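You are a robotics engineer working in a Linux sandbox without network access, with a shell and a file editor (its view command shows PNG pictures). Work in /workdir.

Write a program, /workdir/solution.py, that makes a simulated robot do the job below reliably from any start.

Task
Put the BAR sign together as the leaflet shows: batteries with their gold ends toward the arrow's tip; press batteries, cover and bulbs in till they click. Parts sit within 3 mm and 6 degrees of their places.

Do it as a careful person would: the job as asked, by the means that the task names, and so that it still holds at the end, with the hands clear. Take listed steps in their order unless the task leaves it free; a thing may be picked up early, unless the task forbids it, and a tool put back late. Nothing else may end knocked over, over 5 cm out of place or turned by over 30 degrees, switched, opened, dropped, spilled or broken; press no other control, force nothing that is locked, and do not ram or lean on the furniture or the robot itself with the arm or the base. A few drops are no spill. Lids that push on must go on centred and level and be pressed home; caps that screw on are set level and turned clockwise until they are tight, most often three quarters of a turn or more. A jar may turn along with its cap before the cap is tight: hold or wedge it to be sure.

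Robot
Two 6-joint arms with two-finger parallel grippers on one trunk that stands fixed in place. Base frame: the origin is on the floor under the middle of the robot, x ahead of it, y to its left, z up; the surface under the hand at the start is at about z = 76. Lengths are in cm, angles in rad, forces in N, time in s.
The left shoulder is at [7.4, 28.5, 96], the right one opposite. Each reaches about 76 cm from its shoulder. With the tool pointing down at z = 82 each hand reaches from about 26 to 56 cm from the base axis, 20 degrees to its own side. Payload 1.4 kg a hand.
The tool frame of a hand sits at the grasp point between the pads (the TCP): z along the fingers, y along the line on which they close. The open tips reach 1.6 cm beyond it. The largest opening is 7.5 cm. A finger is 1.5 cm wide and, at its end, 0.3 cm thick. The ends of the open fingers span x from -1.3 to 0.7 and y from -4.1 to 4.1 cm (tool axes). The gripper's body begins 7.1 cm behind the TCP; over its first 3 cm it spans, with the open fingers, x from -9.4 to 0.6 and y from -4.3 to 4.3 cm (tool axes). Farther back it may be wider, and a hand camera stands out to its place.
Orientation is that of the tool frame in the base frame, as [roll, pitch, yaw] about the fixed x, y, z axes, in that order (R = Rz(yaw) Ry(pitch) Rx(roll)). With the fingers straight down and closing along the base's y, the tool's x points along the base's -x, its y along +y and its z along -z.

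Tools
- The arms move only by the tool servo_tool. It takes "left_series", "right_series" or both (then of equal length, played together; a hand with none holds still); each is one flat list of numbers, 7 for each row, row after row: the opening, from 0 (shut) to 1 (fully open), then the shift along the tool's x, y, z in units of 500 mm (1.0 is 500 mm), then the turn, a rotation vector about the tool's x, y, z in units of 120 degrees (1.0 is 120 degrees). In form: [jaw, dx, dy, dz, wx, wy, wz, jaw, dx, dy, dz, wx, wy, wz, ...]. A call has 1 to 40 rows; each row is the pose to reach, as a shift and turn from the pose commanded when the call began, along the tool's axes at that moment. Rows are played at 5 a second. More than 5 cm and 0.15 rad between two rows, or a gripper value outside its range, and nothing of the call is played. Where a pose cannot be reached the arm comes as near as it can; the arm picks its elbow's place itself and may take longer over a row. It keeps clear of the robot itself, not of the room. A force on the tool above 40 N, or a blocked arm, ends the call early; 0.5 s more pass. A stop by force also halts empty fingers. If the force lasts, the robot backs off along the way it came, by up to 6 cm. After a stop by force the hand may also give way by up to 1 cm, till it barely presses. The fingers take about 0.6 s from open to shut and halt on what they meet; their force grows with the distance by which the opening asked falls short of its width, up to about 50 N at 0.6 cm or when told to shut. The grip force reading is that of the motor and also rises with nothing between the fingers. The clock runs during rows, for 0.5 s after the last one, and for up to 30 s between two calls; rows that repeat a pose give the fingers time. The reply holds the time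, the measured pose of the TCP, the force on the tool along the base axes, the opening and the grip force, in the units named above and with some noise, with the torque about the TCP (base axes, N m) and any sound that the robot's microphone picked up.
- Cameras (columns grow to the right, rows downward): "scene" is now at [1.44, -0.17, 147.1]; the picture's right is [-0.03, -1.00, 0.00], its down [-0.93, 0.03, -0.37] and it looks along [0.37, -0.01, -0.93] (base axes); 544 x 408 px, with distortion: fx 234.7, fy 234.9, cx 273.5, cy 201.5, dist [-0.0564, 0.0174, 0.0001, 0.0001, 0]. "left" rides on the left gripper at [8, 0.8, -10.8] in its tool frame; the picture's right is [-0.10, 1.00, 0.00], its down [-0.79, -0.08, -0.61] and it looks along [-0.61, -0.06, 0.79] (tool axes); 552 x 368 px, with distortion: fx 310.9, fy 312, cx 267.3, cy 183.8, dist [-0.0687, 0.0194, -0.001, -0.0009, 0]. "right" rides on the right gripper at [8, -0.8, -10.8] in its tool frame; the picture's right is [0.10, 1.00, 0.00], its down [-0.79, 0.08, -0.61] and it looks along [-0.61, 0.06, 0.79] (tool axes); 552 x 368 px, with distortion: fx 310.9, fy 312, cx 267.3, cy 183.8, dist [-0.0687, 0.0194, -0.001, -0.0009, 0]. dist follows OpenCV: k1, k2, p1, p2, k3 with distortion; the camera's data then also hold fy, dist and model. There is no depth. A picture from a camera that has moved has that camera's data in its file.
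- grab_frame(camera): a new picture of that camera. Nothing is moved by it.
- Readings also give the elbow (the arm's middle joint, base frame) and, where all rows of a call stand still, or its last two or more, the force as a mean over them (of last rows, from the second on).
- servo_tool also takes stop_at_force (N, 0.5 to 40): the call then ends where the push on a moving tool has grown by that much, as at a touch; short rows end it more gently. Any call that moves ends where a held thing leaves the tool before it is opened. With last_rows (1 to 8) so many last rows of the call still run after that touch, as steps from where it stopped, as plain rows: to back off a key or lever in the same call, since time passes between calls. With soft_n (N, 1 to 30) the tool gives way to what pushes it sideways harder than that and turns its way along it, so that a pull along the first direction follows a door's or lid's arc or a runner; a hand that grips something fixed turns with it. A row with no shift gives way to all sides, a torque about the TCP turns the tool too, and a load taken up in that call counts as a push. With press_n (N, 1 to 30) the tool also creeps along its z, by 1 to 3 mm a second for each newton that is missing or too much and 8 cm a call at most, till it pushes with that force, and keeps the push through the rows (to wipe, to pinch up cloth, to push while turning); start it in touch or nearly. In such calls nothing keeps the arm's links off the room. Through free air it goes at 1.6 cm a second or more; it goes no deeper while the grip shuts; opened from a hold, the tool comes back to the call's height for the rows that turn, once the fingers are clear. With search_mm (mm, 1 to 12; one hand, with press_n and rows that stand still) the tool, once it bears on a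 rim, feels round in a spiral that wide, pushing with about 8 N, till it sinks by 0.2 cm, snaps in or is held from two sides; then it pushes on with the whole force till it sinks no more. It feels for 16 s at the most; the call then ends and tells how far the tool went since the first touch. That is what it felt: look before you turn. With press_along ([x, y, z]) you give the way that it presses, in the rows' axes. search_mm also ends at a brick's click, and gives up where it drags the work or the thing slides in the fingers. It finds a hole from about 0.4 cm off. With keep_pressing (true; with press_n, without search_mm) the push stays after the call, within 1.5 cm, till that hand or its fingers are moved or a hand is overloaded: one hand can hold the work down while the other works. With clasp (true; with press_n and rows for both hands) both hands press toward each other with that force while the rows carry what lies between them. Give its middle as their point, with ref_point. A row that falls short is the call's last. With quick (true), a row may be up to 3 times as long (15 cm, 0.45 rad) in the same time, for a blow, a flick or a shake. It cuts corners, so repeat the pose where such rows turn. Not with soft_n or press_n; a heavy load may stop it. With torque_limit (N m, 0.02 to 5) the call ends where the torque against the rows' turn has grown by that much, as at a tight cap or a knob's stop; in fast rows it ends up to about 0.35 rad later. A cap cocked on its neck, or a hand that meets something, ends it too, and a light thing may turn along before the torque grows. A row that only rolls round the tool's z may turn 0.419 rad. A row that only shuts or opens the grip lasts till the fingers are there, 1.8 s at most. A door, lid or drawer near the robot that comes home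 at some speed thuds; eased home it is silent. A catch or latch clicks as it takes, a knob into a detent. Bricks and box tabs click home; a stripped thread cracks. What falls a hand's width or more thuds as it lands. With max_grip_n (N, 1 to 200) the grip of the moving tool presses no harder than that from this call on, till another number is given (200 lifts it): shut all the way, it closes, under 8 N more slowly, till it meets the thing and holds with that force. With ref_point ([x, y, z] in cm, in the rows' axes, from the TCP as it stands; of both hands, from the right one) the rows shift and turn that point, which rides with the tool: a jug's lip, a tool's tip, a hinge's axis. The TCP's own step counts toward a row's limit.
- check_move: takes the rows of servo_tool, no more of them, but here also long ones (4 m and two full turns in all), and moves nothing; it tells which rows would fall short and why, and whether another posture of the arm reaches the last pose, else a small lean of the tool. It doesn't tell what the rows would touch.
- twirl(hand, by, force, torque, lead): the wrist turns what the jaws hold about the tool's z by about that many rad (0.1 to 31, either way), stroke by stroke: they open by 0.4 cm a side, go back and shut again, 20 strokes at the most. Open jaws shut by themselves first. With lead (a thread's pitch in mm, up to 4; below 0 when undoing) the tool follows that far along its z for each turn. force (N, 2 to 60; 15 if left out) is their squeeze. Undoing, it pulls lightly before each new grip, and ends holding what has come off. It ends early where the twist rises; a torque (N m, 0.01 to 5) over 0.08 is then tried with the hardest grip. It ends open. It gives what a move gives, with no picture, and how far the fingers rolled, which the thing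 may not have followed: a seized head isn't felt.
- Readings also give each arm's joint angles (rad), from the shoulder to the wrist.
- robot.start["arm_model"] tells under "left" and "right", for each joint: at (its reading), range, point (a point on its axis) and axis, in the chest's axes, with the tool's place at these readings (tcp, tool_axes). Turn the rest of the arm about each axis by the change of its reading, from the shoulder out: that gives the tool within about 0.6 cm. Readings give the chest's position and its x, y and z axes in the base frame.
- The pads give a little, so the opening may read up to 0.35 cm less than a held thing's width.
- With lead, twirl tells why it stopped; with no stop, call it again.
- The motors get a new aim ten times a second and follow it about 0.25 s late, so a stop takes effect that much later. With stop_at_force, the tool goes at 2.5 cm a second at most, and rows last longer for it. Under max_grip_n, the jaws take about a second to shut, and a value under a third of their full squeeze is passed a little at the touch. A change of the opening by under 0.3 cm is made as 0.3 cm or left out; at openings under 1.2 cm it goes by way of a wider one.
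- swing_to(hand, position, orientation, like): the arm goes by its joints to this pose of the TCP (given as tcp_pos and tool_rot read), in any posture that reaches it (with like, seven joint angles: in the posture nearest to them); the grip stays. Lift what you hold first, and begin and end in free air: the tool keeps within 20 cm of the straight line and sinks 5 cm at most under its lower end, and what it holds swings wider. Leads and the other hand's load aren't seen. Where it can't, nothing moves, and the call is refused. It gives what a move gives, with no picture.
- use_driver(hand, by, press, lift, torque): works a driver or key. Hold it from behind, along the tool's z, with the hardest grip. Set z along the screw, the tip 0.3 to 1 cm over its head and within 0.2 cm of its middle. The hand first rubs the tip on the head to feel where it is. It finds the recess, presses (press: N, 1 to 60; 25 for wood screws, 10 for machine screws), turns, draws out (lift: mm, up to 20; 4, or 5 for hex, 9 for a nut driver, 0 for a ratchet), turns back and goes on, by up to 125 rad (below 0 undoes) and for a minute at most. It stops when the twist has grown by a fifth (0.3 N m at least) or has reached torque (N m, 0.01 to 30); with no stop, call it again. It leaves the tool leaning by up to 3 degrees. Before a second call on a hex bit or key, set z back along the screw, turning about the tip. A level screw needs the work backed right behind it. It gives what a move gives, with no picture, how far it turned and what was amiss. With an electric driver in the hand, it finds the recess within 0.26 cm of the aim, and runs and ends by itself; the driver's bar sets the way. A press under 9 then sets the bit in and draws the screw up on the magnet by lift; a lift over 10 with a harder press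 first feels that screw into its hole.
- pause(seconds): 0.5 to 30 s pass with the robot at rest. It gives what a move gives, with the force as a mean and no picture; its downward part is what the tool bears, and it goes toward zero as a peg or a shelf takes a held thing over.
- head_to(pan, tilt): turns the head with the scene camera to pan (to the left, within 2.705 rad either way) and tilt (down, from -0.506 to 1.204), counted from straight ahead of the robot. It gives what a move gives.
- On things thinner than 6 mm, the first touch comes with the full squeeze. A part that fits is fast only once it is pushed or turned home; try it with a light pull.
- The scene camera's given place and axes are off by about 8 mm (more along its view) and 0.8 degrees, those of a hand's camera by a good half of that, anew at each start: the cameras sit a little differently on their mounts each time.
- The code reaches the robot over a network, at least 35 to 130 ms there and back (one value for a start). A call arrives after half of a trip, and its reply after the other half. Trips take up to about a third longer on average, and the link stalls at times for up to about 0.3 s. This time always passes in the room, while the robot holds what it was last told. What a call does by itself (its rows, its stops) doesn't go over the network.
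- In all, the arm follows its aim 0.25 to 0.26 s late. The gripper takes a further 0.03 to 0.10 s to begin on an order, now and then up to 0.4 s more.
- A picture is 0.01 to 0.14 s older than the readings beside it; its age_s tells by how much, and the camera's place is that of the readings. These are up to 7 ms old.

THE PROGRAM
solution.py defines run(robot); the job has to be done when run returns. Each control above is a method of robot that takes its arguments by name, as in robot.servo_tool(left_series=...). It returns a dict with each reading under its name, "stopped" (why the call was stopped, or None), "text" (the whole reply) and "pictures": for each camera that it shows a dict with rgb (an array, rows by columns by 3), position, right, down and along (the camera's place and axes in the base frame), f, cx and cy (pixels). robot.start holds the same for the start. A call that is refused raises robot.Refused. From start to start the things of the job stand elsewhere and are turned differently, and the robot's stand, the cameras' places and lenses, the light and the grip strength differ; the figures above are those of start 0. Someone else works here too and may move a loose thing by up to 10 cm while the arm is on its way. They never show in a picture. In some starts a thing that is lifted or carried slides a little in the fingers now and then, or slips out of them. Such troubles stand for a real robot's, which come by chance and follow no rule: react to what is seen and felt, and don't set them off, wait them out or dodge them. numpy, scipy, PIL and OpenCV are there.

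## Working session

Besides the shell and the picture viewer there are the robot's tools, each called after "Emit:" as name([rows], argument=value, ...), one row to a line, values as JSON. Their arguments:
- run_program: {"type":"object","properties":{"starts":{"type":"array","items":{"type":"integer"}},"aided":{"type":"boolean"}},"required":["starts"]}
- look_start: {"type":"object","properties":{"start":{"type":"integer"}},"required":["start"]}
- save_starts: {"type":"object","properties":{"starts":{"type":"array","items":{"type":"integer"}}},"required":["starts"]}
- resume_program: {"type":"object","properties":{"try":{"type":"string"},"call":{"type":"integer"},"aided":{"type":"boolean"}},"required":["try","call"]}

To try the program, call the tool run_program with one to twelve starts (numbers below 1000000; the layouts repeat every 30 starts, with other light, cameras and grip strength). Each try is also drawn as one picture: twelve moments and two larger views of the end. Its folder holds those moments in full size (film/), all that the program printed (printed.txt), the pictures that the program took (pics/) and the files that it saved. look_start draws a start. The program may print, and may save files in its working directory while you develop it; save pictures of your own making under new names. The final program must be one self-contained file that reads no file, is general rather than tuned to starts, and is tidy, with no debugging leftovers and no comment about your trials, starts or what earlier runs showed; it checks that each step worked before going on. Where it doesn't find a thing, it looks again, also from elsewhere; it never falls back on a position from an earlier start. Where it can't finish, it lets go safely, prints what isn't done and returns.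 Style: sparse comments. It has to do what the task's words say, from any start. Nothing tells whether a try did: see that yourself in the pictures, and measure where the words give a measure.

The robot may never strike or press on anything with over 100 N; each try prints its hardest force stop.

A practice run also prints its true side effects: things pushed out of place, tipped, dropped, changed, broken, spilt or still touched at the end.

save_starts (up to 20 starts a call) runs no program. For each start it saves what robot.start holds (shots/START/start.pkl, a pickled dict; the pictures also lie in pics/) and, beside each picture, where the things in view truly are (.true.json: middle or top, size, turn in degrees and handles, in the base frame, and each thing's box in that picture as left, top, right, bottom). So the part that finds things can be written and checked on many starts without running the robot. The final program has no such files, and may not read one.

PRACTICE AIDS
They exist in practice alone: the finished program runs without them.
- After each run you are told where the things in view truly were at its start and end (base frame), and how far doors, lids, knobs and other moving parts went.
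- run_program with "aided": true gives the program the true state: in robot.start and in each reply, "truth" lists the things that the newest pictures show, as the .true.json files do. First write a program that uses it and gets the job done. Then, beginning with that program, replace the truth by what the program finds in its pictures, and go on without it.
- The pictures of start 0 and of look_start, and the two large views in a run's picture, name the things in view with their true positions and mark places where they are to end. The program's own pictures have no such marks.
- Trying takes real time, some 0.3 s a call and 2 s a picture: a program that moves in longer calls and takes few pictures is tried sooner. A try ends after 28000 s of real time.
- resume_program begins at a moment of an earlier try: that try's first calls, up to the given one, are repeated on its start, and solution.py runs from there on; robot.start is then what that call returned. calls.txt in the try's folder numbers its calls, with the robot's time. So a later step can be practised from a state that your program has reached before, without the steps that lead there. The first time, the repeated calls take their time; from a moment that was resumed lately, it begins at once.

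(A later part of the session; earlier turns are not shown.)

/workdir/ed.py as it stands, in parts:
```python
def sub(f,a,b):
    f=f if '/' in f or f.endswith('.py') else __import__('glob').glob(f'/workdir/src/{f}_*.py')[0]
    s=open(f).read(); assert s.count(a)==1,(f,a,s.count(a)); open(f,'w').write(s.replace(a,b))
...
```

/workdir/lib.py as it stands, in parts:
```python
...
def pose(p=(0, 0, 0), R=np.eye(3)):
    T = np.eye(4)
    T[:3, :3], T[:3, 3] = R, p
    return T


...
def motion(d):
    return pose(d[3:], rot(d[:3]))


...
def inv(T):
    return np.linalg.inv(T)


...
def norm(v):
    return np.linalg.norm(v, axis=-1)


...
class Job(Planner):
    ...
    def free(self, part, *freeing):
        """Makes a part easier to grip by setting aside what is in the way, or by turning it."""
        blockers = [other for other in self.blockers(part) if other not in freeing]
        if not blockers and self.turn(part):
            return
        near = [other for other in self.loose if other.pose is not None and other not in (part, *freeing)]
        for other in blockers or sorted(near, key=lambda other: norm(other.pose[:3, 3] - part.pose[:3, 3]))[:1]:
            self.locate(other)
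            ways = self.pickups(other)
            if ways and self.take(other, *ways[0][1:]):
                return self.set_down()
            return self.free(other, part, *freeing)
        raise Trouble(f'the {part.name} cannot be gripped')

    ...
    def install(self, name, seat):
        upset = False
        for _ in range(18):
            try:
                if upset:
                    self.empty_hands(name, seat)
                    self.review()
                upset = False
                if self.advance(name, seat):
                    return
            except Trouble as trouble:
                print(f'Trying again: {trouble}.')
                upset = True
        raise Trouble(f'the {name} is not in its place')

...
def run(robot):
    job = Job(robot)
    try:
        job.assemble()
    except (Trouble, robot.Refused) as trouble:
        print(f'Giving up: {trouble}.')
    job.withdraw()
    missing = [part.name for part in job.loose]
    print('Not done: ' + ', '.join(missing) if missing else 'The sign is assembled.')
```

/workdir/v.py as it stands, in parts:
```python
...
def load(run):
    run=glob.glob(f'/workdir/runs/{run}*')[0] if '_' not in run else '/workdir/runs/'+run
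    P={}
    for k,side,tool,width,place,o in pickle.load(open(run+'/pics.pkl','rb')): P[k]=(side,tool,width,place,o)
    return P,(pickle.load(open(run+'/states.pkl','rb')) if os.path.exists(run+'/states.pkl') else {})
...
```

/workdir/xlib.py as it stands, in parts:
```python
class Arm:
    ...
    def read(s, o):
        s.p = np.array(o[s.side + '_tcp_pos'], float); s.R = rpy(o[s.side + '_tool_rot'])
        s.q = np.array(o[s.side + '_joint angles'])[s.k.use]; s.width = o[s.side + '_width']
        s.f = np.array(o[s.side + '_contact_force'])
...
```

```bash
cd /workdir && python3 - <<'E'
import pickle,glob,collections
for f in sorted(glob.glob('runs/0[23]*/log.pkl')):
    try: L=pickle.load(open(f,'rb'))
    except Exception as e: print(f,e); continue
    ev=[(n,(o.get('stopped') or '')[:60],o.get('heard')) for n,name,kw,o in L if o.get('stopped') or (o.get('heard') and o.get('heard')!='snap')]
    if ev: print(f.split('/')[1],len(L),ev[:5])
E
cat src/e_arm.py
```

```text
022_start1 259 [(63, 'stopped in row 5 (right hand): the held thing left the tool;', None)]
023_start5 380 [(334, 'stopped in row 7 (left hand): the arm was blocked; the comma', None)]
026_start3 595 [(341, 'stopped in row 4 (left hand): the force on the tool passed i', None), (437, 'stopped in row 4 (left hand): the force on the tool passed i', None), (461, 'stopped in row 4 (left hand): the force on the tool passed i', None)]
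026_start8 624 [(250, 'stopped in row 6 (left hand): the held thing left the tool; ', None)]
027_start11 526 [(271, 'stopped in row 7 (left hand): the arm was blocked (hand on s', None)]
027_start9 616 [(171, '', 'pop'), (178, 'stopped in row 1 (left hand): the held thing left the tool; ', None), (193, '', 'pop')]
029_start16 137 [(75, 'stopped in row 6 (left hand): the arm was blocked; the comma', None), (102, 'stopped in row 6 (left hand): the arm was blocked (hand on s', None), (114, 'stopped in row 6 (left hand): the force on the tool passed i', None)]
# ---------------------------------------------------------------- arms

JOINTS = [0, 1, 3, 4, 5, 6]
# Learnt for each arm: six joint offsets, the sag of three joints, the base's shift, the first joint's play.
ERROR_SPREAD = np.array([0.04] * 6 + [0.012] * 3 + [1.5] * 3 + [0.002])
PLAY = np.array([0.0022, 0.0005, 0.0005, 0.0005, 0.001, 0.0005])
TRAIL = np.array([0.0024, 0.006, 0.004, 0.004, 0.0034, 0.0032])
STIFFNESS = np.array([6000, 7500, 6500, 1100, 1000, 1000])


class Arm:
    def __init__(self, robot, side):
        self.robot, self.side = robot, side
        start, model = robot.start, robot.start['arm_model'][side]
        chest = pose(start['chest position'], rot(rotvec(np.array(start['chest axes']).T)))
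        self.zero, self.limits = np.array(model['at'])[JOINTS], np.array(model['range'])[JOINTS]
        self.points = apply(chest, np.array(model['point'])[JOINTS])
        self.axes = unit(np.array(model['axis'])[JOINTS] @ chest[:3, :3].T)
        self.tool_at_zero = chest @ pose(model['tcp'], rot(rotvec(np.array(model['tool_axes']).T)))
        self.base = self.points[0]
        upper, fore = unit(np.diff(self.points[1:4], axis=0))
        self.limits[2, 0] = self.zero[2] - np.arccos(upper @ fore)
        self.outward = np.sign(self.base[1])
        self.forget()
        self.way = np.zeros(6)
        self.heard, self.load = '', np.zeros((0, 3))
        self.note(start)
        self.command, self.aim, self.astray = self.read, self.q, False
        self.opening, self.measured = self.width, False
        self.mount = inv(self.read) @ Picture(start['pictures'][side]).place

    def forget(self):
        self.errors, self.sightings = np.zeros(len(ERROR_SPREAD)), []

    def note(self, reply):
        turn = Rotation.from_euler('xyz', reply[self.side + '_tool_rot']).as_matrix()
        self.read = pose(reply[self.side + '_tcp_pos'], turn)
        self.q = self.inverse(self.read[None], np.array(reply[self.side + '_joint angles'])[JOINTS], False)[0][0]
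        self.width = reply[self.side + '_width']
        self.force = np.array(reply[self.side + '_contact_force'])

    def chain(self, q):
        """Tool poses, joint points and joint axes for rows of joint angles."""
        T, points, axes = np.tile(np.eye(4), (len(q), 1, 1)), [], []
        for point, axis, angle in zip(self.points, self.axes, (q - self.zero).T):
            points.append(T[:, :3, :3] @ point + T[:, :3, 3])
            axes.append(T[:, :3, :3] @ axis)
            link = np.tile(np.eye(4), (len(q), 1, 1))
            link[:, :3, :3] = Rotation.from_rotvec(np.outer(angle, axis)).as_matrix()
            link[:, :3, 3] = point - link[:, :3, :3] @ point
            T = T @ link
        return T @ self.tool_at_zero, np.stack(points, 1), np.stack(axes, 1)

    def true_chain(self, q, errors):
        T, points, axes = self.chain(q)
        true = q + errors[:6]
        levers = np.cross(axes[:, 1:4], T[:, None, :3, 3] - points[:, 1:4])[..., 2]
        true[:, 1:4] += errors[6:9] * levers / 40
        T, points, axes = self.chain(true)
        return pose(errors[9:12]) @ T, points + errors[9:12], axes

    def inverse(self, goals, q=None, true=True):
        """Joint angles for tool poses, and how far each set stays inside the joints' ranges."""
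        if q is None:
            q = np.tile([0, 0.7, 1.3, 0.8, np.pi / 2, 0], (len(goals), 1))
            for joint, now, wanted in ((0, lambda T: T[:, :3, 3] - self.base, goals[:, :3, 3] - self.base),
                                       (5, lambda T: T[:, :3, 1], goals[:, :3, 1])):
                T, _, axes = self.chain(q)
                turn = np.arctan2(wanted[:, 1], wanted[:, 0]) - np.arctan2(now(T)[:, 1], now(T)[:, 0])
                q[:, joint] += turn * np.sign(axes[:, joint, 2])
        q = np.broadcast_to(q, (len(goals), 6)).copy()
        busy, miss = np.arange(len(goals)), np.ones(len(goals))
        for _ in range(25):
            T, points, axes = self.true_chain(q[busy], self.errors) if true else self.chain(q[busy])
            turn = rotvec(goals[busy, :3, :3] @ T[:, :3, :3].transpose(0, 2, 1))
            e = np.c_[(goals[busy, :3, 3] - T[:, :3, 3]) / 30, turn]
            Jt = np.concatenate([np.cross(axes, T[:, None, :3, 3] - points) / 30, axes], 2)
            step = np.linalg.solve(Jt @ Jt.transpose(0, 2, 1) + 1e-5 * np.eye(6), Jt @ e[..., None])[..., 0]
            q[busy] += step / np.maximum(1, np.abs(step).max(1) / 0.4)[:, None]
            miss[busy] = np.abs(e).max(1)
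            busy = busy[miss[busy] > 5e-5]
            if not len(busy):
                break
        q[:, [0, 5]] = (q[:, [0, 5]] + np.pi) % (2 * np.pi) - np.pi
        margin = np.minimum(q - self.limits[:, 0], self.limits[:, 1] - q)
        margin[:, 2] *= np.abs(margin[:, 2])  # a nearly straight elbow leaves little reach to spare
        return q, np.where(miss < 1e-3, margin.min(1), -1)

    def first_reached(self, goals, margin=0.25):
        reached = self.inverse(np.array(goals))[1] > margin
        return goals[reached.argmax()] if reached.any() else None

    def predicted(self, q, way, errors):
        play = PLAY + np.eye(6)[0] * errors[12]
        return self.true_chain(np.atleast_2d(q - play * way), errors)[0]

    @property
    def tool(self):
        """Where the tool truly is, as far as is known."""
        return self.predicted(self.q, self.way, self.errors)[0]

    def learn(self, tool, info):
        """Refits the arm's errors with one more sighting of the tool's true pose."""
        floor = np.diag(np.square([0.0015] * 3 + [0.05] * 3))
        weight = np.linalg.cholesky(np.linalg.inv(np.linalg.inv(info + 1e-3 * np.eye(6)) + floor)).T
        self.sightings.append((self.q, self.way, tool, weight))
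        q, way, seen, weights = (np.array(column) for column in zip(*self.sightings))

        def miss(errors):
            D = inv(seen) @ self.predicted(q, way, errors)
            return (weights @ np.c_[rotvec(D[:, :3, :3]), D[:, :3, 3]][..., None])[..., 0]

        prior = np.diag(1 / ERROR_SPREAD ** 2)
        for _ in range(3):
            r = miss(self.errors)
            J = np.array([(miss(self.errors + e) - r).ravel() for e in np.eye(len(prior)) * 1e-5]).T / 1e-5
            weighted = J.T * np.repeat(1 / (1 + (r ** 2).sum(1) / 40), 6)
            self.errors = self.errors - np.linalg.solve(weighted @ J + prior, weighted @ r.ravel() + prior @ self.errors)

    def play(self, poses, opening=None):
        """Sends commanded poses to the robot and tells whether all of them were played."""
        self.opening = float(np.clip(self.opening if opening is None else opening, 0, FULL))
        for i in range(0, len(poses), 40):
            moves = [between(self.command, T) for T in poses[i:i + 40]]
            rows = [np.r_[self.opening / FULL, d[3:] / 50, d[:3] / (120 * DEG)] for d in moves]
            try:
                reply = self.robot.servo_tool(**{self.side + '_series': np.ravel(rows).tolist()})
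            except self.robot.Refused as refusal:
                self.astray = True
                raise Trouble(f'a move was refused ({refusal})')
            self.note(reply)
            self.heard += reply.get('heard') or ''
            self.command = poses[i:i + 40][-1]
            if reply['stopped'] or 'out of reach' in reply['text']:
                self.command, self.aim, self.astray = self.read, self.q, True
                return False
        return True

    def rows(self, aims, pace=1.0):
        rows = []
        for a, b in zip(aims, aims[1:]):
            T = self.chain(np.linspace(a, b, 9))[0]
            d = np.array([between(A, B) for A, B in zip(T, T[1:])])
            n = int(max(norm(d[:, 3:]).max() / 3.2, norm(d[:, :3]).max() / 0.11) * 8 / pace) + 1
            rows += list(self.chain(np.linspace(a, b, n + 1)[1:])[0])
        return rows

    def push(self, force, origin=None):
        """The joints are springs: aims them so far beyond origin, or where they stand, that the tool pushes with this force."""
        self.regain()
        T, points, axes = self.true_chain(self.q[None], self.errors)
        aim = (self.q if origin is None else origin) + np.cross(axes[0], T[0, :3, 3] - points[0]) @ force / STIFFNESS
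        rows = self.rows([self.aim, aim], 0.4)
        if self.play(rows + rows[-1:] * 2):
            self.aim = aim

    def follow(self, path, opening=None):
        """Moves through joint angles, leading each joint by as much as friction makes it trail."""
        play = PLAY + np.eye(6)[0] * self.errors[12]
        last, way, aims = self.q - play * self.way, self.way, [self.aim]
        for q in path:
            way = np.where(np.abs(q - last) > 4e-4, np.sign(q - last), way)
            aims.append(q + (play + TRAIL) * way)
            last = q
        rows = self.rows(aims)
        self.way = way
        if not self.play(rows + rows[-1:], opening):
            raise Trouble(f'the {self.side} arm was stopped')
        self.aim = aims[-1]

    def straight(self, *goals, step=2.5, opening=None):
        """Moves the tool along straight lines, and waits where the way turns back so as not to cut the corner."""
        self.regain()
        tools, before = [], np.zeros(3)
        for start, goal in zip((self.tool,) + goals, goals):
            d, shift = between(start, goal), goal[:3, 3] - start[:3, 3]
            n = int(max(norm(d[3:]) / step, norm(d[:3]) / 0.09)) + 1
            tools += [start] * 3 * int(shift @ before < 0) + [start @ motion(d * (i + 1) / n) for i in range(n)]
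            before = shift
        path, margin = self.inverse(np.array(tools), self.q)
        if margin.min() < 0:
            raise Trouble('a pose is out of reach')
        self.follow(path, opening)

    def rise(self, height):
        """Goes straight up, or at full stretch as nearly so as it can."""
        inward = unit((self.base - self.tool[:3, 3]) * (1, 1, 0))
        goals = [shifted(self.tool, height * Z + back * inward) for back in (0, 0.15, 0.3, 0.6, 1, 2)]
        self.straight(goals[(self.inverse(np.array(goals))[1] > 0.01).argmax()])

    def gaps(self, tools, boxes, width):
        """How clear of the boxes the hand and the points of its load stay at each pose."""
        balls = np.vstack([hand_points(width), np.c_[self.load, np.zeros(len(self.load))]])
        P = balls[:, :3] @ tools[:, :3, :3].transpose(0, 2, 1) + tools[:, None, :3, 3]
        return (clearance(P, boxes) - balls[:, 3]).min(1)

    def travel(self, goal, boxes, opening=FULL):
        """Goes to a pose in free air, arching over whatever is in the way."""
        self.regain()
        end, margin = self.inverse(goal[None])
        if margin[0] < 0:
            raise Trouble('a pose is out of reach')
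        tools = self.true_chain(np.linspace(self.q, end[0], 9), self.errors)[0]
        length = norm(np.diff(tools[:, :3, 3], axis=0)).sum() + 15 * norm(between(tools[0], goal)[:3])
        share = np.linspace(0, 1, int(length / 3) + 3)
        plain = self.q + np.outer(share, end[0] - self.q)
        tools = self.true_chain(plain, self.errors)[0]
        inward = unit((self.base - tools[:, :3, 3]) * (1, 1, 0))
        ramp = np.minimum(share, 1 - share) * length
        opening = self.opening if len(self.load) else opening
        best = None
        for up, back in ((0, 0), (2, 0), (3, 3), (5, 1), (6, 6), (9, 3), (10, 10), (14, 8), (16, 16)):
            arch = tools.copy()
            arch[:, :3, 3] += (up * Z + back * inward) * np.tanh(1.2 * ramp / (up + 1))[:, None]
            path, margin = self.inverse(arch, plain)
            gaps = self.gaps(arch, boxes, max(self.width, opening))
            needed = np.minimum(1.8, np.minimum(gaps[0] + 0.2 * share * length, gaps[-1] + 0.2 * (1 - share) * length))
            short = (needed - gaps).max()
            if margin[1:].min() >= 0 and (best is None or short < best[0]):
                best = short, path
                if short < 0.05:
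                    break
        if best is None or best[0] > 1.2:
            raise Trouble('no clear way')
        self.follow(best[1][1:], opening)

    def grip(self, opening):
        self.regain()
        self.play([self.command] * 4, opening)

    def regain(self):
        """After a stop the commanded pose is unknown; an absolute move in free air settles it again."""
        if self.astray:
            angles = Rotation.from_matrix(self.read[:3, :3]).as_euler('xyz')
            goal, q = self.read, self.q
            try:
                self.note(self.robot.swing_to(hand=self.side, position=goal[:3, 3].tolist(), orientation=angles.tolist(),
                                              like=np.insert(q, 2, 0).tolist()))
            except self.robot.Refused:
                return
            self.command, self.aim, self.astray = goal, q, False

    def picture(self, mask=True):
        reply = self.robot.grab_frame(camera=self.side)
        self.heard += reply.get('heard') or ''
        pic = Picture(reply['pictures'][self.side])
        pic.place = self.tool @ self.mount
        for piece in hand_outlines(self.width) if mask else []:
            pic.cover(apply(inv(self.mount), piece))
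        return pic

    def measure_mount(self):
        """Finds how the camera sits on the hand from the outlines of its open fingers."""
        pic = self.picture(mask=False)
        fit = Fit(pic, self.tool, lambda eye: finger_edges(self.width), [0.004] * 3 + [0.4] * 3,
                  [24, 18, 12, 8, 5, 3, 2], pivot=pic.place)
        if fit.share > 0.7:
            self.mount, self.measured = inv(fit.pose) @ pic.place, True
            self.forget()
```

```bash
cd /workdir && cat src/a_geometry.py src/b_pictures.py src/c_hand.py; cat build.sh ed.py x.py
```

```text
"""Assembles the BAR sign: batteries, cover, letter tiles, white bulbs, yellow bulbs.

Lengths are in cm. Poses are 4x4 matrices; a small motion is a rotation vector followed by a shift.
"""
import itertools

import cv2
import numpy as np
from scipy.spatial.transform import Rotation

X, Y, Z = np.eye(3)
DOWN = np.diag([-1.0, 1.0, -1.0])
DEG = np.pi / 180


class Trouble(Exception):
    """A step did not work."""


# ---------------------------------------------------------------- geometry

def rot(w):
    return cv2.Rodrigues(np.asarray(w, float))[0]


def rotvec(R):
    return Rotation.from_matrix(R).as_rotvec()


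def pose(p=(0, 0, 0), R=np.eye(3)):
    T = np.eye(4)
    T[:3, :3], T[:3, 3] = R, p
    return T


def level(p, yaw=0.0):
    return pose(p, rot(Z * yaw))


def motion(d):
    return pose(d[3:], rot(d[:3]))


def between(A, B):
    D = inv(A) @ B
    return np.r_[rotvec(D[:3, :3]), D[:3, 3]]


def inv(T):
    return np.linalg.inv(T)


def apply(T, P):
    return np.asarray(P, float) @ T[:3, :3].T + T[:3, 3]


def shifted(T, d):
    return pose(d) @ T


def norm(v):
    return np.linalg.norm(v, axis=-1)


def unit(v):
    return v / np.maximum(norm(v), 1e-9)[..., None]


def heading(v):
    return np.arctan2(v[1], v[0])


def slant(T):
    return np.arccos(np.clip(T[2, 2], -1, 1))


def flat(T, height):
    return level((T[0, 3], T[1, 3], height), heading(T[:3, 0]))


def corners(half):
    return np.array(list(itertools.product((-1, 1), repeat=3))) * half


def block(low, high):
    """A box, as (pose, half sizes)."""
    return pose(np.add(low, high) / 2), np.subtract(high, low) / 2


def carried(T, boxes):
    return [(T @ B, half) for B, half in boxes]


def clearance(P, boxes, most=6.0):
    """Signed distance from each point to the nearest box, capped at most."""
    Q = P.reshape(-1, 3)
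    best = np.full(len(Q), most)
    for B, half in boxes:
        near = np.arange(len(Q))
        for k, extent in list(enumerate(np.abs(B[:3, :3]) @ half + most))[::-1]:
            near = near[np.abs(Q[near, k] - B[k, 3]) < extent]
        d = np.abs((Q[near] - B[:3, 3]) @ B[:3, :3]) - half
        best[near] = np.minimum(best[near], norm(np.maximum(d, 0)) + np.minimum(d.max(-1), 0))
    return best.reshape(P.shape[:-1])


def hidden(eye, P, boxes, own=False):
    """Which points lie behind a box, or a ball (a box of one size). A model's own boxes hide nothing close to them."""
    out = np.zeros(len(P), bool)
    for B, half in boxes:
        e, Q = (eye - B[:3, 3]) @ B[:3, :3], (P - B[:3, 3]) @ B[:3, :3]
        ray = Q - e + 1e-9
        if np.isscalar(half):
            out |= (norm(np.cross(e, unit(ray))) < half + 0.1) & (norm(ray) > norm(e)) & (ray @ e < 0)
            continue
        a, b = (-half - 0.1 - e) / ray, (half + 0.1 - e) / ray
        enter, leave, gap = np.minimum(a, b).max(1), np.maximum(a, b).min(1), (np.abs(Q) - half).max(1)
        out |= (enter < leave) & (enter < 1) & (leave > 0) & (gap > 0.12 if own else np.abs(gap) > 0.1)
    return out


# ---------------------------------------------------------------- pictures

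# Ranges of log(red/green), log(blue/green) and of the brightest channel. Glossy black also mirrors its surroundings.
COLOURS = {
    'red': ((0.54, 3), (-0.25, 0.3), (25, 400)),
    'green': ((-0.55, -0.14), (-0.35, -0.04), (25, 220)),
    'blue': ((-1.2, -0.05), (0.22, 3), (30, 400)),
    'teal': ((-3, -0.24), (-0.08, 0.16), (35, 400)),
    'yellow': ((-0.02, 0.42), (-3, -0.62), (50, 400)),
    'gold': ((-0.04, 0.27), (-1.2, -0.22), (50, 400)),
    'white': ((-0.13, 0.14), (-0.2, 0.1), (135, 400)),
    'pale': ((-0.13, 0.17), (-0.22, 0.12), (50, 400)),
    'cream': ((-0.13, 0.15), (-0.26, 0.08), (110, 400)),
    'black': ((-0.14, 0.17), (-0.14, 0.15), (-50, 125), (-0.2, 0.4), (-0.34, 0.15), (-50, 92)),
    'dark': ((-0.2, 0.6), (-0.6, 0.2), (-50, 80)),
}
SWELL = 0.4
MAT = (-0.32, -0.17, 110)
# Channel weights whose sum rises outward across each kind of edge on the sign.
CONTRASTS = {'bright': (0, -0.5, -0.5), 'on red': (1, -0.3, -0.3), 'hole': (0.5, 0.5, 0.5), 'wood': (-1, 0, 0)}


class Picture:
    def __init__(self, data):
        self.rgb = cv2.GaussianBlur(np.asarray(data['rgb'], np.float32), (0, 0), 0.7)
        self.focal = np.array([data['f'], data.get('fy', data['f'])])
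        self.centre = np.array([data['cx'], data['cy']])
        self.dist = np.array(data.get('dist', np.zeros(5)), float)
        axes = np.array([data['right'], data['down'], data['along']], float).T
        self.place = pose(data['position'], rot(rotvec(axes)))
        self.free = np.ones(self.rgb.shape[:2], np.float32)
        self.tones, self.maps = balanced_tones(self.rgb), {}

    def project(self, P):
        """Pixels of points given in the camera's frame."""
        x, y = np.moveaxis(P[..., :2] / np.maximum(P[..., 2:], 0.05), -1, 0).clip(-2, 2)
        k1, k2, p1, p2 = self.dist[:4]
        r2 = x * x + y * y
        scale = 1 + k1 * r2 + k2 * r2 * r2
        u = x * scale + 2 * p1 * x * y + p2 * (r2 + 2 * x * x)
        v = y * scale + 2 * p2 * x * y + p1 * (r2 + 2 * y * y)
        return np.stack([u, v], -1) * self.focal + self.centre

    def pixels(self, P):
        return self.project(apply(inv(self.place), P))

    def cover(self, P):
        """Leaves the outline of these camera-frame points out of all searches."""
        hull = cv2.convexHull(np.round(self.project(P)).astype(np.int32))
        cv2.fillConvexPoly(self.free, hull, 0)
        cv2.polylines(self.free, [hull], True, 0, 3)

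    def colour(self, name):
        """How well each pixel matches a colour, from 0 to 1."""
        if name not in self.maps:
            self.maps[name] = colour_match(self.tones, name)
        return self.maps[name]


def colour_match(tones, name):
    low, high = np.moveaxis(np.array(COLOURS[name], np.float32).reshape(-1, 3, 1, 1, 2), -1, 0)
    soft = np.array([0.08, 0.08, 30], np.float32).reshape(3, 1, 1)
    return np.clip(0.5 + np.minimum(tones - low, high - tones) / soft, 0, 1).prod(1).max(0)


def balanced_tones(rgb):
    """The three values that COLOURS speaks of, with the camera's cast and brightness taken out by the green mat."""
    r, g, b = np.moveaxis(np.log(rgb + 10), -1, 0)
    tones = np.stack([r - g, b - g, rgb.max(2)])
    mat = colour_match(tones, 'green') > 0.5
    if mat.mean() > 0.015:
        seen = np.median(tones[:, mat], 1)
        tones[:2] -= np.clip(seen[:2] - MAT[:2], -0.12, 0.12)[:, None, None] * np.clip((258 - tones[2]) / 30, 0, 1)
        tones[2] *= np.clip(MAT[2] / seen[2], 0.7, 1.4) ** 0.7
    return tones


def sample(image, uv, how=cv2.INTER_LINEAR):
    rows = np.asarray(uv, np.float32).reshape(-1, uv.shape[-2], 2)
    return cv2.remap(image, rows, None, how).reshape(uv.shape[:-1] + image.shape[2:])


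class Mark:
    """Points of a model that show a colour ('on'), that do not ('off'), or beyond whose outline it ends ('around')."""

    def __init__(self, kind, colour, points, normals, weight=1.0):
        self.kind, self.colour, self.weight = kind, colour, weight
        self.points = np.array(points, float)
        self.normals = np.broadcast_to(normals, self.points.shape)

    def match(self, pic, T):
        turn = T[:, :3, :3].transpose(0, 2, 1)
        P, normals = self.points @ turn + T[:, None, :3, 3], self.normals @ turn
        facing = -(unit(P) * normals).sum(-1)
        weight = np.clip(facing, 0, 0.5) + 1e-6
        if self.kind == 'around':
            P, weight = P + normals * (0.15 + 1.6 * P[..., 2:] / pic.focal[0]), np.exp(-(facing / 0.25) ** 2) + 1e-6
        uv = pic.project(P)
        match, free = sample(pic.colour(self.colour), uv), sample(pic.free, uv)
        match = free * (match if self.kind == 'on' else 1 - match) + (1 - free) * 0.5
        return (match * weight).sum(1) / weight.sum(1)


class Pattern:
    """Points of a model that are light, and others that are dark."""
    weight = 1.0

    def __init__(self, light, dark):
        self.points = np.vstack([light, dark])
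        self.signs = np.r_[np.ones(len(light)), -np.ones(len(dark))]

    def match(self, pic, T):
        uv = pic.project(self.points @ T[:, :3, :3].transpose(0, 2, 1) + T[:, None, :3, 3])
        free = sample(pic.free, uv) + 1e-6
        a, b = (v - (v * free).sum(1, keepdims=True) / free.sum(1, keepdims=True) for v in (sample(pic.rgb, uv)[..., 0], self.signs))
        agree = (a * b * free).sum(1) / np.sqrt(((a * a + 25) * free).sum(1) * (b * b * free).sum(1) + 1e-9)
        return np.clip(agree, 0, 1) * free.mean(1) + 0.4 * (1 - free.mean(1))


def likeness(pic, shape, poses):
    """How well the picture shows the shape at each pose, from 0 to 1."""
    T = inv(pic.place) @ poses
    matches = [np.concatenate([mark.match(pic, T[i:i + 2000]) for i in range(0, len(T), 2000)]) for mark in shape.marks]
    return np.exp(np.average(np.log(0.15 + 0.85 * np.array(matches)), 0, [mark.weight for mark in shape.marks]))


def climb(pic, shape, start, spread, rounds=9, crowd=70):
    """Improves a pose by random steps about the world's axes; returns its likeness and the pose."""
    draw = np.random.default_rng(0)
    spread, best = np.array(spread, float), np.zeros(6)
    for i in range(rounds):
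        steps = best + draw.normal(size=(crowd, 6)) * spread * 0.75 ** i
        steps[0] = best
        poses = np.tile(start, (crowd, 1, 1))
        poses[:, :3, :3] = Rotation.from_rotvec(steps[:, :3]).as_matrix() @ start[:3, :3]
        poses[:, :3, 3] += steps[:, 3:]
        scores = likeness(pic, shape, poses)
        order = np.argsort(0.002 * np.square(steps / (spread + 1e-9)).sum(1) - scores)
        best = steps[order[:5]].mean(0) if i < rounds - 2 else steps[order[0]]
    return scores[order[0]], poses[order[0]]


def search(pic, shape, poses, spread, most=6, apart=1.5):
    """The best of many poses, each improved, as a sorted list of (likeness, pose)."""
    if not len(poses):
        return []
    scores, found = likeness(pic, shape, poses), []
    while len(found) < most and scores.max() > 0.52:
        T = poses[scores.argmax()]
        found.append(climb(pic, shape, T, spread))
        turned = np.einsum('nij,ij->n', poses[:, :3, :3], T[:3, :3]) < 2.4
        scores[(norm(poses[:, :3, 3] - T[:3, 3]) < apart) & ~turned] = 0
    return sorted(found, key=lambda item: -item[0])


# An edge is (kind, points, tangents, outward directions).

def line(kind, a, b, out, spacing=0.6):
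    a, b = np.array(a, float), np.array(b, float)
    n = max(1, round(norm(b - a) / spacing))
    return kind, a + np.outer((np.arange(n) + 0.5) / n, b - a), np.tile(unit(b - a), (n, 1)), np.tile(out, (n, 1))


def arc(kind, centre, axis, middle, radius, span=1.3, n=8):
    angles = np.linspace(-span, span, n)[:, None]
    out = np.cos(angles) * middle + np.sin(angles) * np.cross(axis, middle)
    return kind, centre + radius * out, np.cross(axis, out), out


def loop(kind, points, sign=1, spacing=0.6):
    points = np.array(points, float)
    return [line(kind, a, b, sign * unit(np.cross(b - a, Z)), spacing) for a, b in zip(points, np.roll(points, -1, 0))]


def placed(T, edges, eye):
    """The edges of a model that stands at T; edges is a function of the eye in that model's frame."""
    return [(kind, apply(T, P), along @ T[:3, :3].T, out @ T[:3, :3].T) for kind, P, along, out in edges(apply(inv(T), eye))]


def trimmed(edges, keep):
    return [(kind, *(column[keep(columns[0])] for column in columns)) for kind, *columns in edges]


def box_edges(kind, half, bevel, eye, spacing=0.33):
    """The outline of a box with rounded edges."""
    edges = []
    for k, a, b in itertools.product(range(3), (-1, 1), (-1, 1)):
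        along, first, second = np.roll(np.eye(3), -k, 0) * [[1], [a], [b]]
        middle, run = (first + second) * (half - bevel), along * (half - 0.2)
        if (first @ (eye - middle)) * (second @ (eye - middle)) < 0:
            out = unit(np.cross(along, eye - middle))
            out *= np.sign(out @ (first + second))
            edges.append(line(kind, middle + bevel * out - run, middle + bevel * out + run, out, spacing))
    return edges


def drum_edges(kind, axis, low, high, radius, eye, ends):
    """The sides of a cylinder, and the outline of the ends whose direction along the axis is listed."""
    up = eye - axis * (eye @ axis)
    lean, up = min(0.9, radius / norm(up)), unit(up)
    edges = []
    for s in (-1, 1):
        out = lean * up + s * np.sqrt(1 - lean ** 2) * np.cross(axis, up)
        edges.append(line(kind, low * axis + radius * out, high * axis + radius * out, out, 0.22))
    for s in ends:
        centre = axis * (high if s > 0 else low)
        edges.append(arc(kind, centre, axis, -up, radius, 1.1) if s * axis @ (eye - centre) > 0 else
                     arc(kind, centre, axis, up, radius, 1.1)[:3] + (np.tile(s * axis, (8, 1)),))
    return edges


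def ball_edges(kind, radius, eye):
    view, ratio = unit(eye), radius / norm(eye)
    middle = unit(Z - view * view[2] + 1e-3 * X)
    return [arc(kind, view * radius * ratio, view, middle, radius * np.sqrt(1 - ratio ** 2), 3.06, 44)]


def rectangle(u, half_u, half_v, z):
    return [(u - half_u, -half_v, z), (u + half_u, -half_v, z), (u + half_u, half_v, z), (u - half_u, half_v, z)]


def edge_strength(pic, kind, uv):
    """Edge strength along rows of pixels that run outward in half-pixel steps, less four steps at each end."""
    rgb = sample(pic.rgb, uv, cv2.INTER_CUBIC)
    if kind == 'ridge':
        level_ = rgb[..., 1:].mean(-1)
        sides = np.stack([level_[:, 8:], level_[:, :-8]])
        return level_[:, 4:-4] - (sides.max(0) + sides.mean(0)) / 2
    rise = rgb[:, 5:-3] - rgb[:, 3:-5]
    if kind in CONTRASTS:
        return rise @ np.array(CONTRASTS[kind])
    if kind == 'finger':
        return norm(rise) * (rise.max(-1) > 0)
    if kind == 'crease':
        return norm(rise)
    match = sample(pic.colour(kind), uv)
    deeper = sample(pic.colour(kind), uv - 5 * (uv[:, 1:2] - uv[:, :1]))
    return norm(rise), 0.1 + np.maximum(match, 0.8 * deeper)[:, :-8] * (1 - 0.8 * match[:, 8:])


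def find_edges(pic, T, edges, reach, boxes, own):
    """Looks for each edge point along its normal. T is the model's pose in the camera's frame."""
    kinds = np.array([e[0] for e in edges for _ in e[1]])
    P, along, out = (np.vstack([e[i] for e in edges]) for i in (1, 2, 3))
    uv = pic.project(apply(T, P))
    normal = unit((pic.project(apply(T, P + 0.01 * along)) - uv)[:, ::-1] * (-1, 1))
    normal *= np.sign(((pic.project(apply(T, P + 0.01 * out)) - uv) * normal).sum(1))[:, None]
    seen = sample(pic.free, uv[:, None] + np.array([-2, 0, 2])[:, None] * normal[:, None]).min(1) > 0.99
    seen &= apply(T, P)[:, 2] > 3
    seen[seen] = ~(hidden(inv(T)[:3, 3], P[seen], boxes) | hidden(inv(T)[:3, 3], P[seen], own, True))
    kinds, P, uv, normal = kinds[seen], P[seen], uv[seen], normal[seen]
    steps = np.arange(-reach - 2, reach + 2.01, 0.5)
    offset, found = np.zeros(len(P)), np.zeros(len(P), bool)
    for kind in set(kinds):
        mine = kinds == kind
        track = uv[mine, None] + steps[:, None] * normal[mine, None]
        strength, weight = edge_strength(pic, kind, track), 1
        if kind in COLOURS:
            strength, weight = strength
        free = sample(pic.free, track)
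        score = np.maximum(strength, 0) ** 0.7 * weight * np.exp(-0.7 * (steps[4:-4] / reach) ** 2)
        score *= free[:, 8:] * free[:, :-8]
        peak = (strength[:, 1:-1] >= strength[:, 2:]) & (strength[:, 1:-1] >= strength[:, :-2])
        score = score[:, 1:-1] * peak
        i, rows = score.argmax(1), np.arange(mine.sum())
        a, b, c = (strength[rows, i + k] for k in range(3))
        offset[mine] = steps[i + 5] + 0.25 * (a - c) / np.minimum(a - 2 * b + c, -1e-6)
        found[mine] = score[rows, i] > 1.2
    outline = np.isin(kinds, list(COLOURS))
    return P[found], (uv + offset[:, None] * normal)[found], normal[found], outline[found], len(P)


class Fit:
    """Aligns a model's edges with a picture.

    guess is the model's pose in the world, edges a function of the eye in the model's frame, and
    spread tells how far the guess may be off, as a motion of the frame pivot (given in the world).
    Edges can be hidden by boxes in the world and by own ones, given in the model's frame.
    A seventh unknown is the number of pixels by which blur and glare swell a coloured outline.
    """

    def __init__(self, pic, guess, edges, spread, reaches, boxes=(), pivot=None, start=None, own=()):
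        pivot = pose(guess[:3, 3]) if pivot is None else pivot
        before, after = inv(pic.place) @ pivot, inv(pivot) @ guess
        prior = np.diag(1 / np.square([*spread, SWELL]))
        d = np.zeros(7) if start is None else np.r_[between(pivot, start @ inv(after)), 0]
        info, self.count, self.share, self.score = np.zeros((7, 7)), 0, 0.0, 0.0
        for reach in reaches:
            T = before @ motion(d[:6]) @ after
            P, uv, normal, outline, seen = find_edges(pic, T, edges(inv(T)[:3, 3]), reach, carried(inv(pic.place @ T), boxes), own)
            if len(P) < 6:
                self.count, self.share = 0, 0.0
                break

            def miss(d):
                return ((pic.project(apply(before @ motion(d[:6]) @ after, P)) - uv) * normal).sum(1) + d[6] * outline

            noise = max(0.35, reach / 5)
            for _ in range(4):
                r = miss(d)
                J = np.array([miss(d + e) - r for e in np.eye(7) * 1e-5]).T / 1e-5
                weighted = J.T / (noise ** 2 + r ** 2) / 3
                info = weighted @ J
                d = d - np.linalg.solve(info + prior, weighted @ r + prior @ d)
            self.count = int((np.abs(miss(d)) < 0.8).sum())
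            self.share, self.score = self.count / seen, 2 * self.count - seen - d @ prior @ d
        self.motion, self.pose, self.swell = d[:6], pivot @ motion(d[:6]) @ after, d[6]
        self.info = info[:6, :6] - np.outer(info[6, :6], info[6, :6]) / (info + prior)[6, 6]
        self.spread = np.sqrt(np.diag(np.linalg.inv(info + prior)))[:6]


def best_fit(fits, least, count, enough=2):
    """The best of the fits that match a share and a count of their edge points. A share of enough ends the trying."""
    good = []
    for fit in fits:
        if fit.count >= count and fit.share > least:
            good.append(fit)
            if fit.share > enough:
                break
    return max(good, key=lambda fit: fit.score, default=None)


# ---------------------------------------------------------------- the hand (tool frame)

FINGER_Z = np.array([-4.5, -3.5, -2.5, -1.5, -0.5, 0.5, 1.5])
FINGER_FRONT = [0.72, 0.74, 0.71, 0.83, 0.65, 0.73, 0.70]
FINGER_BACK = [-4.6, -3.93, -3.3, -2.67, -2.07, -1.35, -0.4]
FINGER_THICK = [2.07, 1.63, 1.26, 0.70, 0.64, 0.40, 0.24]
TIP = 1.6
FULL = 7.5
PADS = np.array([(x, 0, z) for x in (-0.3, 0.7) for z in (-1, 0, 0.8, TIP)])


def finger_edges(width):
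    edges = []
    for s in (-1, 1):
        outer = np.c_[FINGER_FRONT, s * (width / 2 + np.array(FINGER_THICK)), FINGER_Z]
        inner = np.c_[FINGER_BACK, np.full(7, s * width / 2), FINGER_Z][1:]
        edges += [line('finger', a, b, s * Y, 0.25) for a, b in zip(outer, outer[1:])]
        edges += [line('finger', a, b, -s * Y, 0.35) for a, b in zip(inner, inner[1:])]
    return edges


def hand_outlines(width):
    """Convex pieces that cover the hand in its own camera's picture."""
    pieces = [np.array(list(itertools.product((-4, 0.8), (-7, 7), (-8, -6))), float)]
    sections = [(TIP, -0.32, 0.26), (0.5, -1.35, 0.44), (-1.4, -2.65, 0.8), (-4.5, -4.7, 2.15), (-6.3, -6.5, 2.9)]
    for s, pair in itertools.product((-1, 1), zip(sections, sections[1:])):
        pieces.append(np.array([(x, s * (width / 2 + t), z) for z, back, thick in pair
                                for x in (back, 0.76) for t in (0, thick)]))
    return pieces


def hand_points(width):
    """Balls (x, y, z, radius) that cover the fingers, the gripper's body and the camera."""
    balls = []
    for z in (TIP, 1.3, 0.95, 0.55, 0.1, -0.4, -1, -1.7, -2.5, -3.4, -4.3, -5.3, -6.3):
        back = np.interp(z, [-6.3, -1.4, 0.5, TIP], [-6.5, -2.65, -1.35, -0.32])
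        thick = np.interp(z, [-6.3, -4.5, -1.4, 0.5, TIP], [2.9, 2.15, 0.8, 0.44, 0.26])
        for x in np.linspace(back, 0.74, 4 if z == TIP else 2):
            balls += [(x, s * (width / 2 + t), z, 0) for s in (-1, 1) for t in (0, thick)]
    balls += itertools.product(np.linspace(-8.6, -0.2, 5), np.linspace(-3.5, 3.5, 4), [-7.9], [1.1])
    balls += itertools.product((-7.4, -1.4), (-2.5, 2.5), (-11, -15), [2.6])
    balls += [(8.5, y, -11.45, 1.75) for y in (-0.85, 0.85)] + [(6, 0, -12.5, 1.75), (3, 0, -12.5, 1.75)]
    return np.array(balls, float)


def hand_turn(azimuth, tilt, roll=0.0):
    """The tool's axes with its fingers leaning from straight down toward a compass direction."""
    return rot(Z * azimuth) @ rot(-Y * tilt) @ DOWN @ rot(Z * roll)


#!/bin/sh
cd /workdir; cat src/*.py > lib.py; cat lib.py "$@" > solution.py
def sub(f,a,b):
    f=f if '/' in f or f.endswith('.py') else __import__('glob').glob(f'/workdir/src/{f}_*.py')[0]
    s=open(f).read(); assert s.count(a)==1,(f,a,s.count(a)); open(f,'w').write(s.replace(a,b))
def cut(f,a,b,new):
    f=f if '/' in f or f.endswith('.py') else __import__('glob').glob(f'/workdir/src/{f}_*.py')[0]
    s=open(f).read(); assert s.count(a)==1,(f,a,s.count(a)); i=s.index(a); j=s.index(b,i+1) if b else len(s); open(f,'w').write(s[:i]+new+s[j:])
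def main(r):
    global Job
    def Job(robot):
        job = Dev(robot); JOB[:] = [job]; return job
    _run(r)
```

```bash
cd /workdir && python3 - <<'E'
import re,ast,collections
s=open('lib.py').read()
t=ast.parse(s)
stores=collections.Counter(); loads=collections.Counter()
for n in ast.walk(t):
    if isinstance(n,ast.Attribute): (stores if isinstance(n.ctx,ast.Store) else loads)[n.attr]+=1
    if isinstance(n,ast.Name): (stores if isinstance(n.ctx,ast.Store) else loads)[n.id]+=1
    if isinstance(n,(ast.FunctionDef,ast.ClassDef)): stores[n.name]+=1
    if isinstance(n,ast.arg): stores[n.arg]+=1
print([k for k in stores if not loads[k]])
print([ (i+1,len(l)) for i,l in enumerate(s.split('\n')) if len(l)>135])
E
grep -n "\.motion\|\.swell\|fit\.spread\|f\.spread" lib.py dev.py | cut -c1-150; sed -n 80,200p dev.py
```

```text
['_', 'swell']
[(642, 142), (682, 136), (694, 138), (1083, 155), (1340, 145), (1432, 139), (1691, 147), (1701, 144), (1758, 142)]
lib.py:428:        self.motion, self.pose, self.swell = d[:6], pivot @ motion(d[:6]) @ after, d[6]
lib.py:430:        self.spread = np.sqrt(np.diag(np.linalg.inv(info + prior)))[:6]
        STATES[s.robot.n] = pickle.dumps(state(s))
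        s.say('ADVANCE', name, seat[:2, 3], 't', round(s.robot.t), 'real', round(time.time() - T0)); return super().advance(name, seat)
    def fit_held(s, pic, *o):
        g = s.grip; f = super().fit_held(pic, *o); s.heldnote = f'held {fs(f)} d{rel(pose(g[:3, 3]), pose(s.grip[:3, 3], s.grip[:3, :3] @ g[:3, :3].T))} w{s.arm.width}'
        if sys._getframe(1).f_code.co_name != 'observe': s.say(' ', s.heldnote, 'at', s.grip[:3, 3])
        return f
    def fit_target(s, *a, **k):
        f = super().fit_target(*a, **k); s.targetnote = fs(f); return f
    def observe(s, seat, **k):
        off = super().observe(seat, **k)
        s.say('  obs', off, np.round(rotvec((s.part.pose @ inv(s.place))[:3, :3]) / DEG, 1), 'sign', s.targetnote, s.heldnote, s.tr(s.part)); return off
    def press(s):
        ok = super().press(); s.say('  pressed', ok); return ok
    def set_down(s, seat=None):
        s.say(' set down', 'aside' * (seat is None)); return super().set_down(seat)
    def turn(s, part):
        s.say(' TURN', part.name); return super().turn(part)
    def free(s, part, *a):
        s.say(' FREE', part.name); return super().free(part, *a)
    def seated(s, part, *a):
        ok = super().seated(part, *a); s.say('  seated', ok, s.tr(part)); return ok
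    def review(s):
        s.say(' REVIEW'); was = [p for p in s.parts if p.fitted]; super().review()
        pic = Picture(PICS[-1][5]['pictures']['scene']); pic.place = s.eye; STATES[s.robot.n] = pickle.dumps(state(s))
        s.say('AUDIT', np.array([climb(pic, p, p.pose, (0, 0, .015, .15, .15, .03))[0] if p.fitted else -1 for p in was]))
    def descend(s, arm, tool):
        try: return super().descend(arm, tool)
        finally: s.say('  landed', (arm.tool - tool)[:3, 3])
_run = run
def run(robot):
    global T0
    T0 = time.time()
    spy = Spy(robot)
    out, sys.stdout = sys.stdout, open('out.txt', 'w', buffering=1)
    try: main(spy)
    except Exception:
        import traceback; traceback.print_exc(file=sys.stdout); print('EXC', traceback.format_exc()[-200:], file=out)
    finally: spy.dump(); save('pics', PICS); save('states', STATES); sys.stdout = out
def fresh(r):
    job = Dev(r); JOB[:] = [job]; return job
```

```bash
cd /workdir && python3 - <<'E'
from ed import *
sub('b',"        self.motion, self.pose, self.swell = d[:6], pivot @ motion(d[:6]) @ after, d[6]\n","        self.pose = pivot @ motion(d[:6]) @ after\n")
sub('b',"        self.spread = np.sqrt(np.diag(np.linalg.inv(info + prior)))[:6]\n","")
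sub('b',"""        level_ = rgb[..., 1:].mean(-1)
        sides = np.stack([level_[:, 8:], level_[:, :-8]])
        return level_[:, 4:-4] - (sides.max(0) + sides.mean(0)) / 2""","""        shade = rgb[..., 1:].mean(-1)
        sides = np.stack([shade[:, 8:], shade[:, :-8]])
        return shade[:, 4:-4] - (sides.max(0) + sides.mean(0)) / 2""")
sub('a','''    """A step did not work."""

''','''    """A step did not work."""


# A picture that leaves nothing to fit upsets the arithmetic; that is met like any other failed step.
SETBACKS = (Trouble, ValueError, cv2.error)

''')
sub('h',"""            except Trouble as trouble:
                print(f'Trying again""","""            except SETBACKS as trouble:
                print(f'Trying again""")
sub('h',"""            except Trouble as trouble:
                print(f'While""","""            except SETBACKS as trouble:
                print(f'While""")
sub('h',"except (Trouble, robot.Refused) as trouble:","except (*SETBACKS, robot.Refused) as trouble:")
sub('h',"""        near = [other for other in self.loose if other.pose is not None and other not in (part, *freeing)]
        for other in blockers or sorted(near, key=lambda other: norm(other.pose[:3, 3] - part.pose[:3, 3]))[:1]:
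""","""        apart = {other: norm(other.pose[:3, 3] - part.pose[:3, 3])
                 for other in self.loose if other.pose is not None and other not in (part, *freeing)}
        for other in blockers or [other for other in sorted(apart, key=apart.get) if apart[other] < 15]:
""")
E
./build.sh; awk 'length>130{print FILENAME":"FNR": "$0}' src/*.py
```

```text
src/b_pictures.py:115:         a, b = (v - (v * free).sum(1, keepdims=True) / free.sum(1, keepdims=True) for v in (sample(pic.rgb, uv)[..., 0], self.signs))
src/b_pictures.py:290:             P, uv, normal, outline, seen = find_edges(pic, T, edges(inv(T)[:3, 3]), reach, carried(inv(pic.place @ T), boxes), own)
src/d_kit.py:149:         return np.vstack([apply(B, grid(*[np.linspace(-1, 1, 3 + 2 * (h > 2)) for h in half[:2]], (-1, 1)) * half) for B, half in self.solid])
src/d_kit.py:189:                 place = (-turn[0] @ (0.1, 0, 1.0), np.tan(twist * DEG) * (behind - ahead) / 2, foot - height - turn[2] @ (0.74, 0, TIP))
src/d_kit.py:190:                 cost = 0.5 * slide ** 2 + (foot / height) ** 3 + (tilt / 45) ** 2 + (twist / 11) ** 2 + 8 * np.exp((span - FULL) / 0.3)
src/d_kit.py:192:                     holds.append((level((0, 0, 0), side * np.pi / 2) @ level(-slide * X, twist * DEG) @ pose(place, turn), span, cost))
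src/d_kit.py:201:     holds = [(pose((-turn[0] @ (0.1, 0, 1.0), 0, -depth - turn[2] @ (0.74, 0, TIP)), turn), 1.43, 6 * (0.6 - depth) + 8 * turn[0, 2] ** 2)
src/f_room.py:31:         return [box for thing in things for box in carried(thing.pose, thing.solid)] + (carried(self.board.pose, [self.board.sign_room]) if astray else [])
src/g_plan.py:93:             ways += [(cost + hold[2], arm, hold, tool) for hold, cost, tool in zip(holds, *self.grasps(arm, part, holds, boxes)) if cost < NEVER]
src/h_job.py:34:             turns = [hand_turn(heading(place - arm.base), tilt * DEG, side * arm.outward * 1.3 * (tilt > 25)) for tilt in range(10, 56, 5)]
src/h_job.py:137:         """Measures how the part sits in the fingers. The anchors, grips trusted before, stand in for what the picture can't tell."""
src/h_job.py:294:         fit = best_fit((Fit(pic, place, part.edges, part.spread, reaches, screens) for reaches in ([4, 3, 2, 2], [12, 8, 5, 3, 2])), 0.6, 20, 0.85)
src/h_job.py:304:                          key=lambda part: NEVER if part.pose is None else norm(part.pose[:3, 3] - place) + 4 * part.pose[0, 3] - 60 * part.sure)
src/h_job.py:361:         return [(name, seat) for name, seat in seats if not any(part.fitted and norm((part.seat - seat)[:3, 3]) < 0.7 for part in self.parts)]
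```

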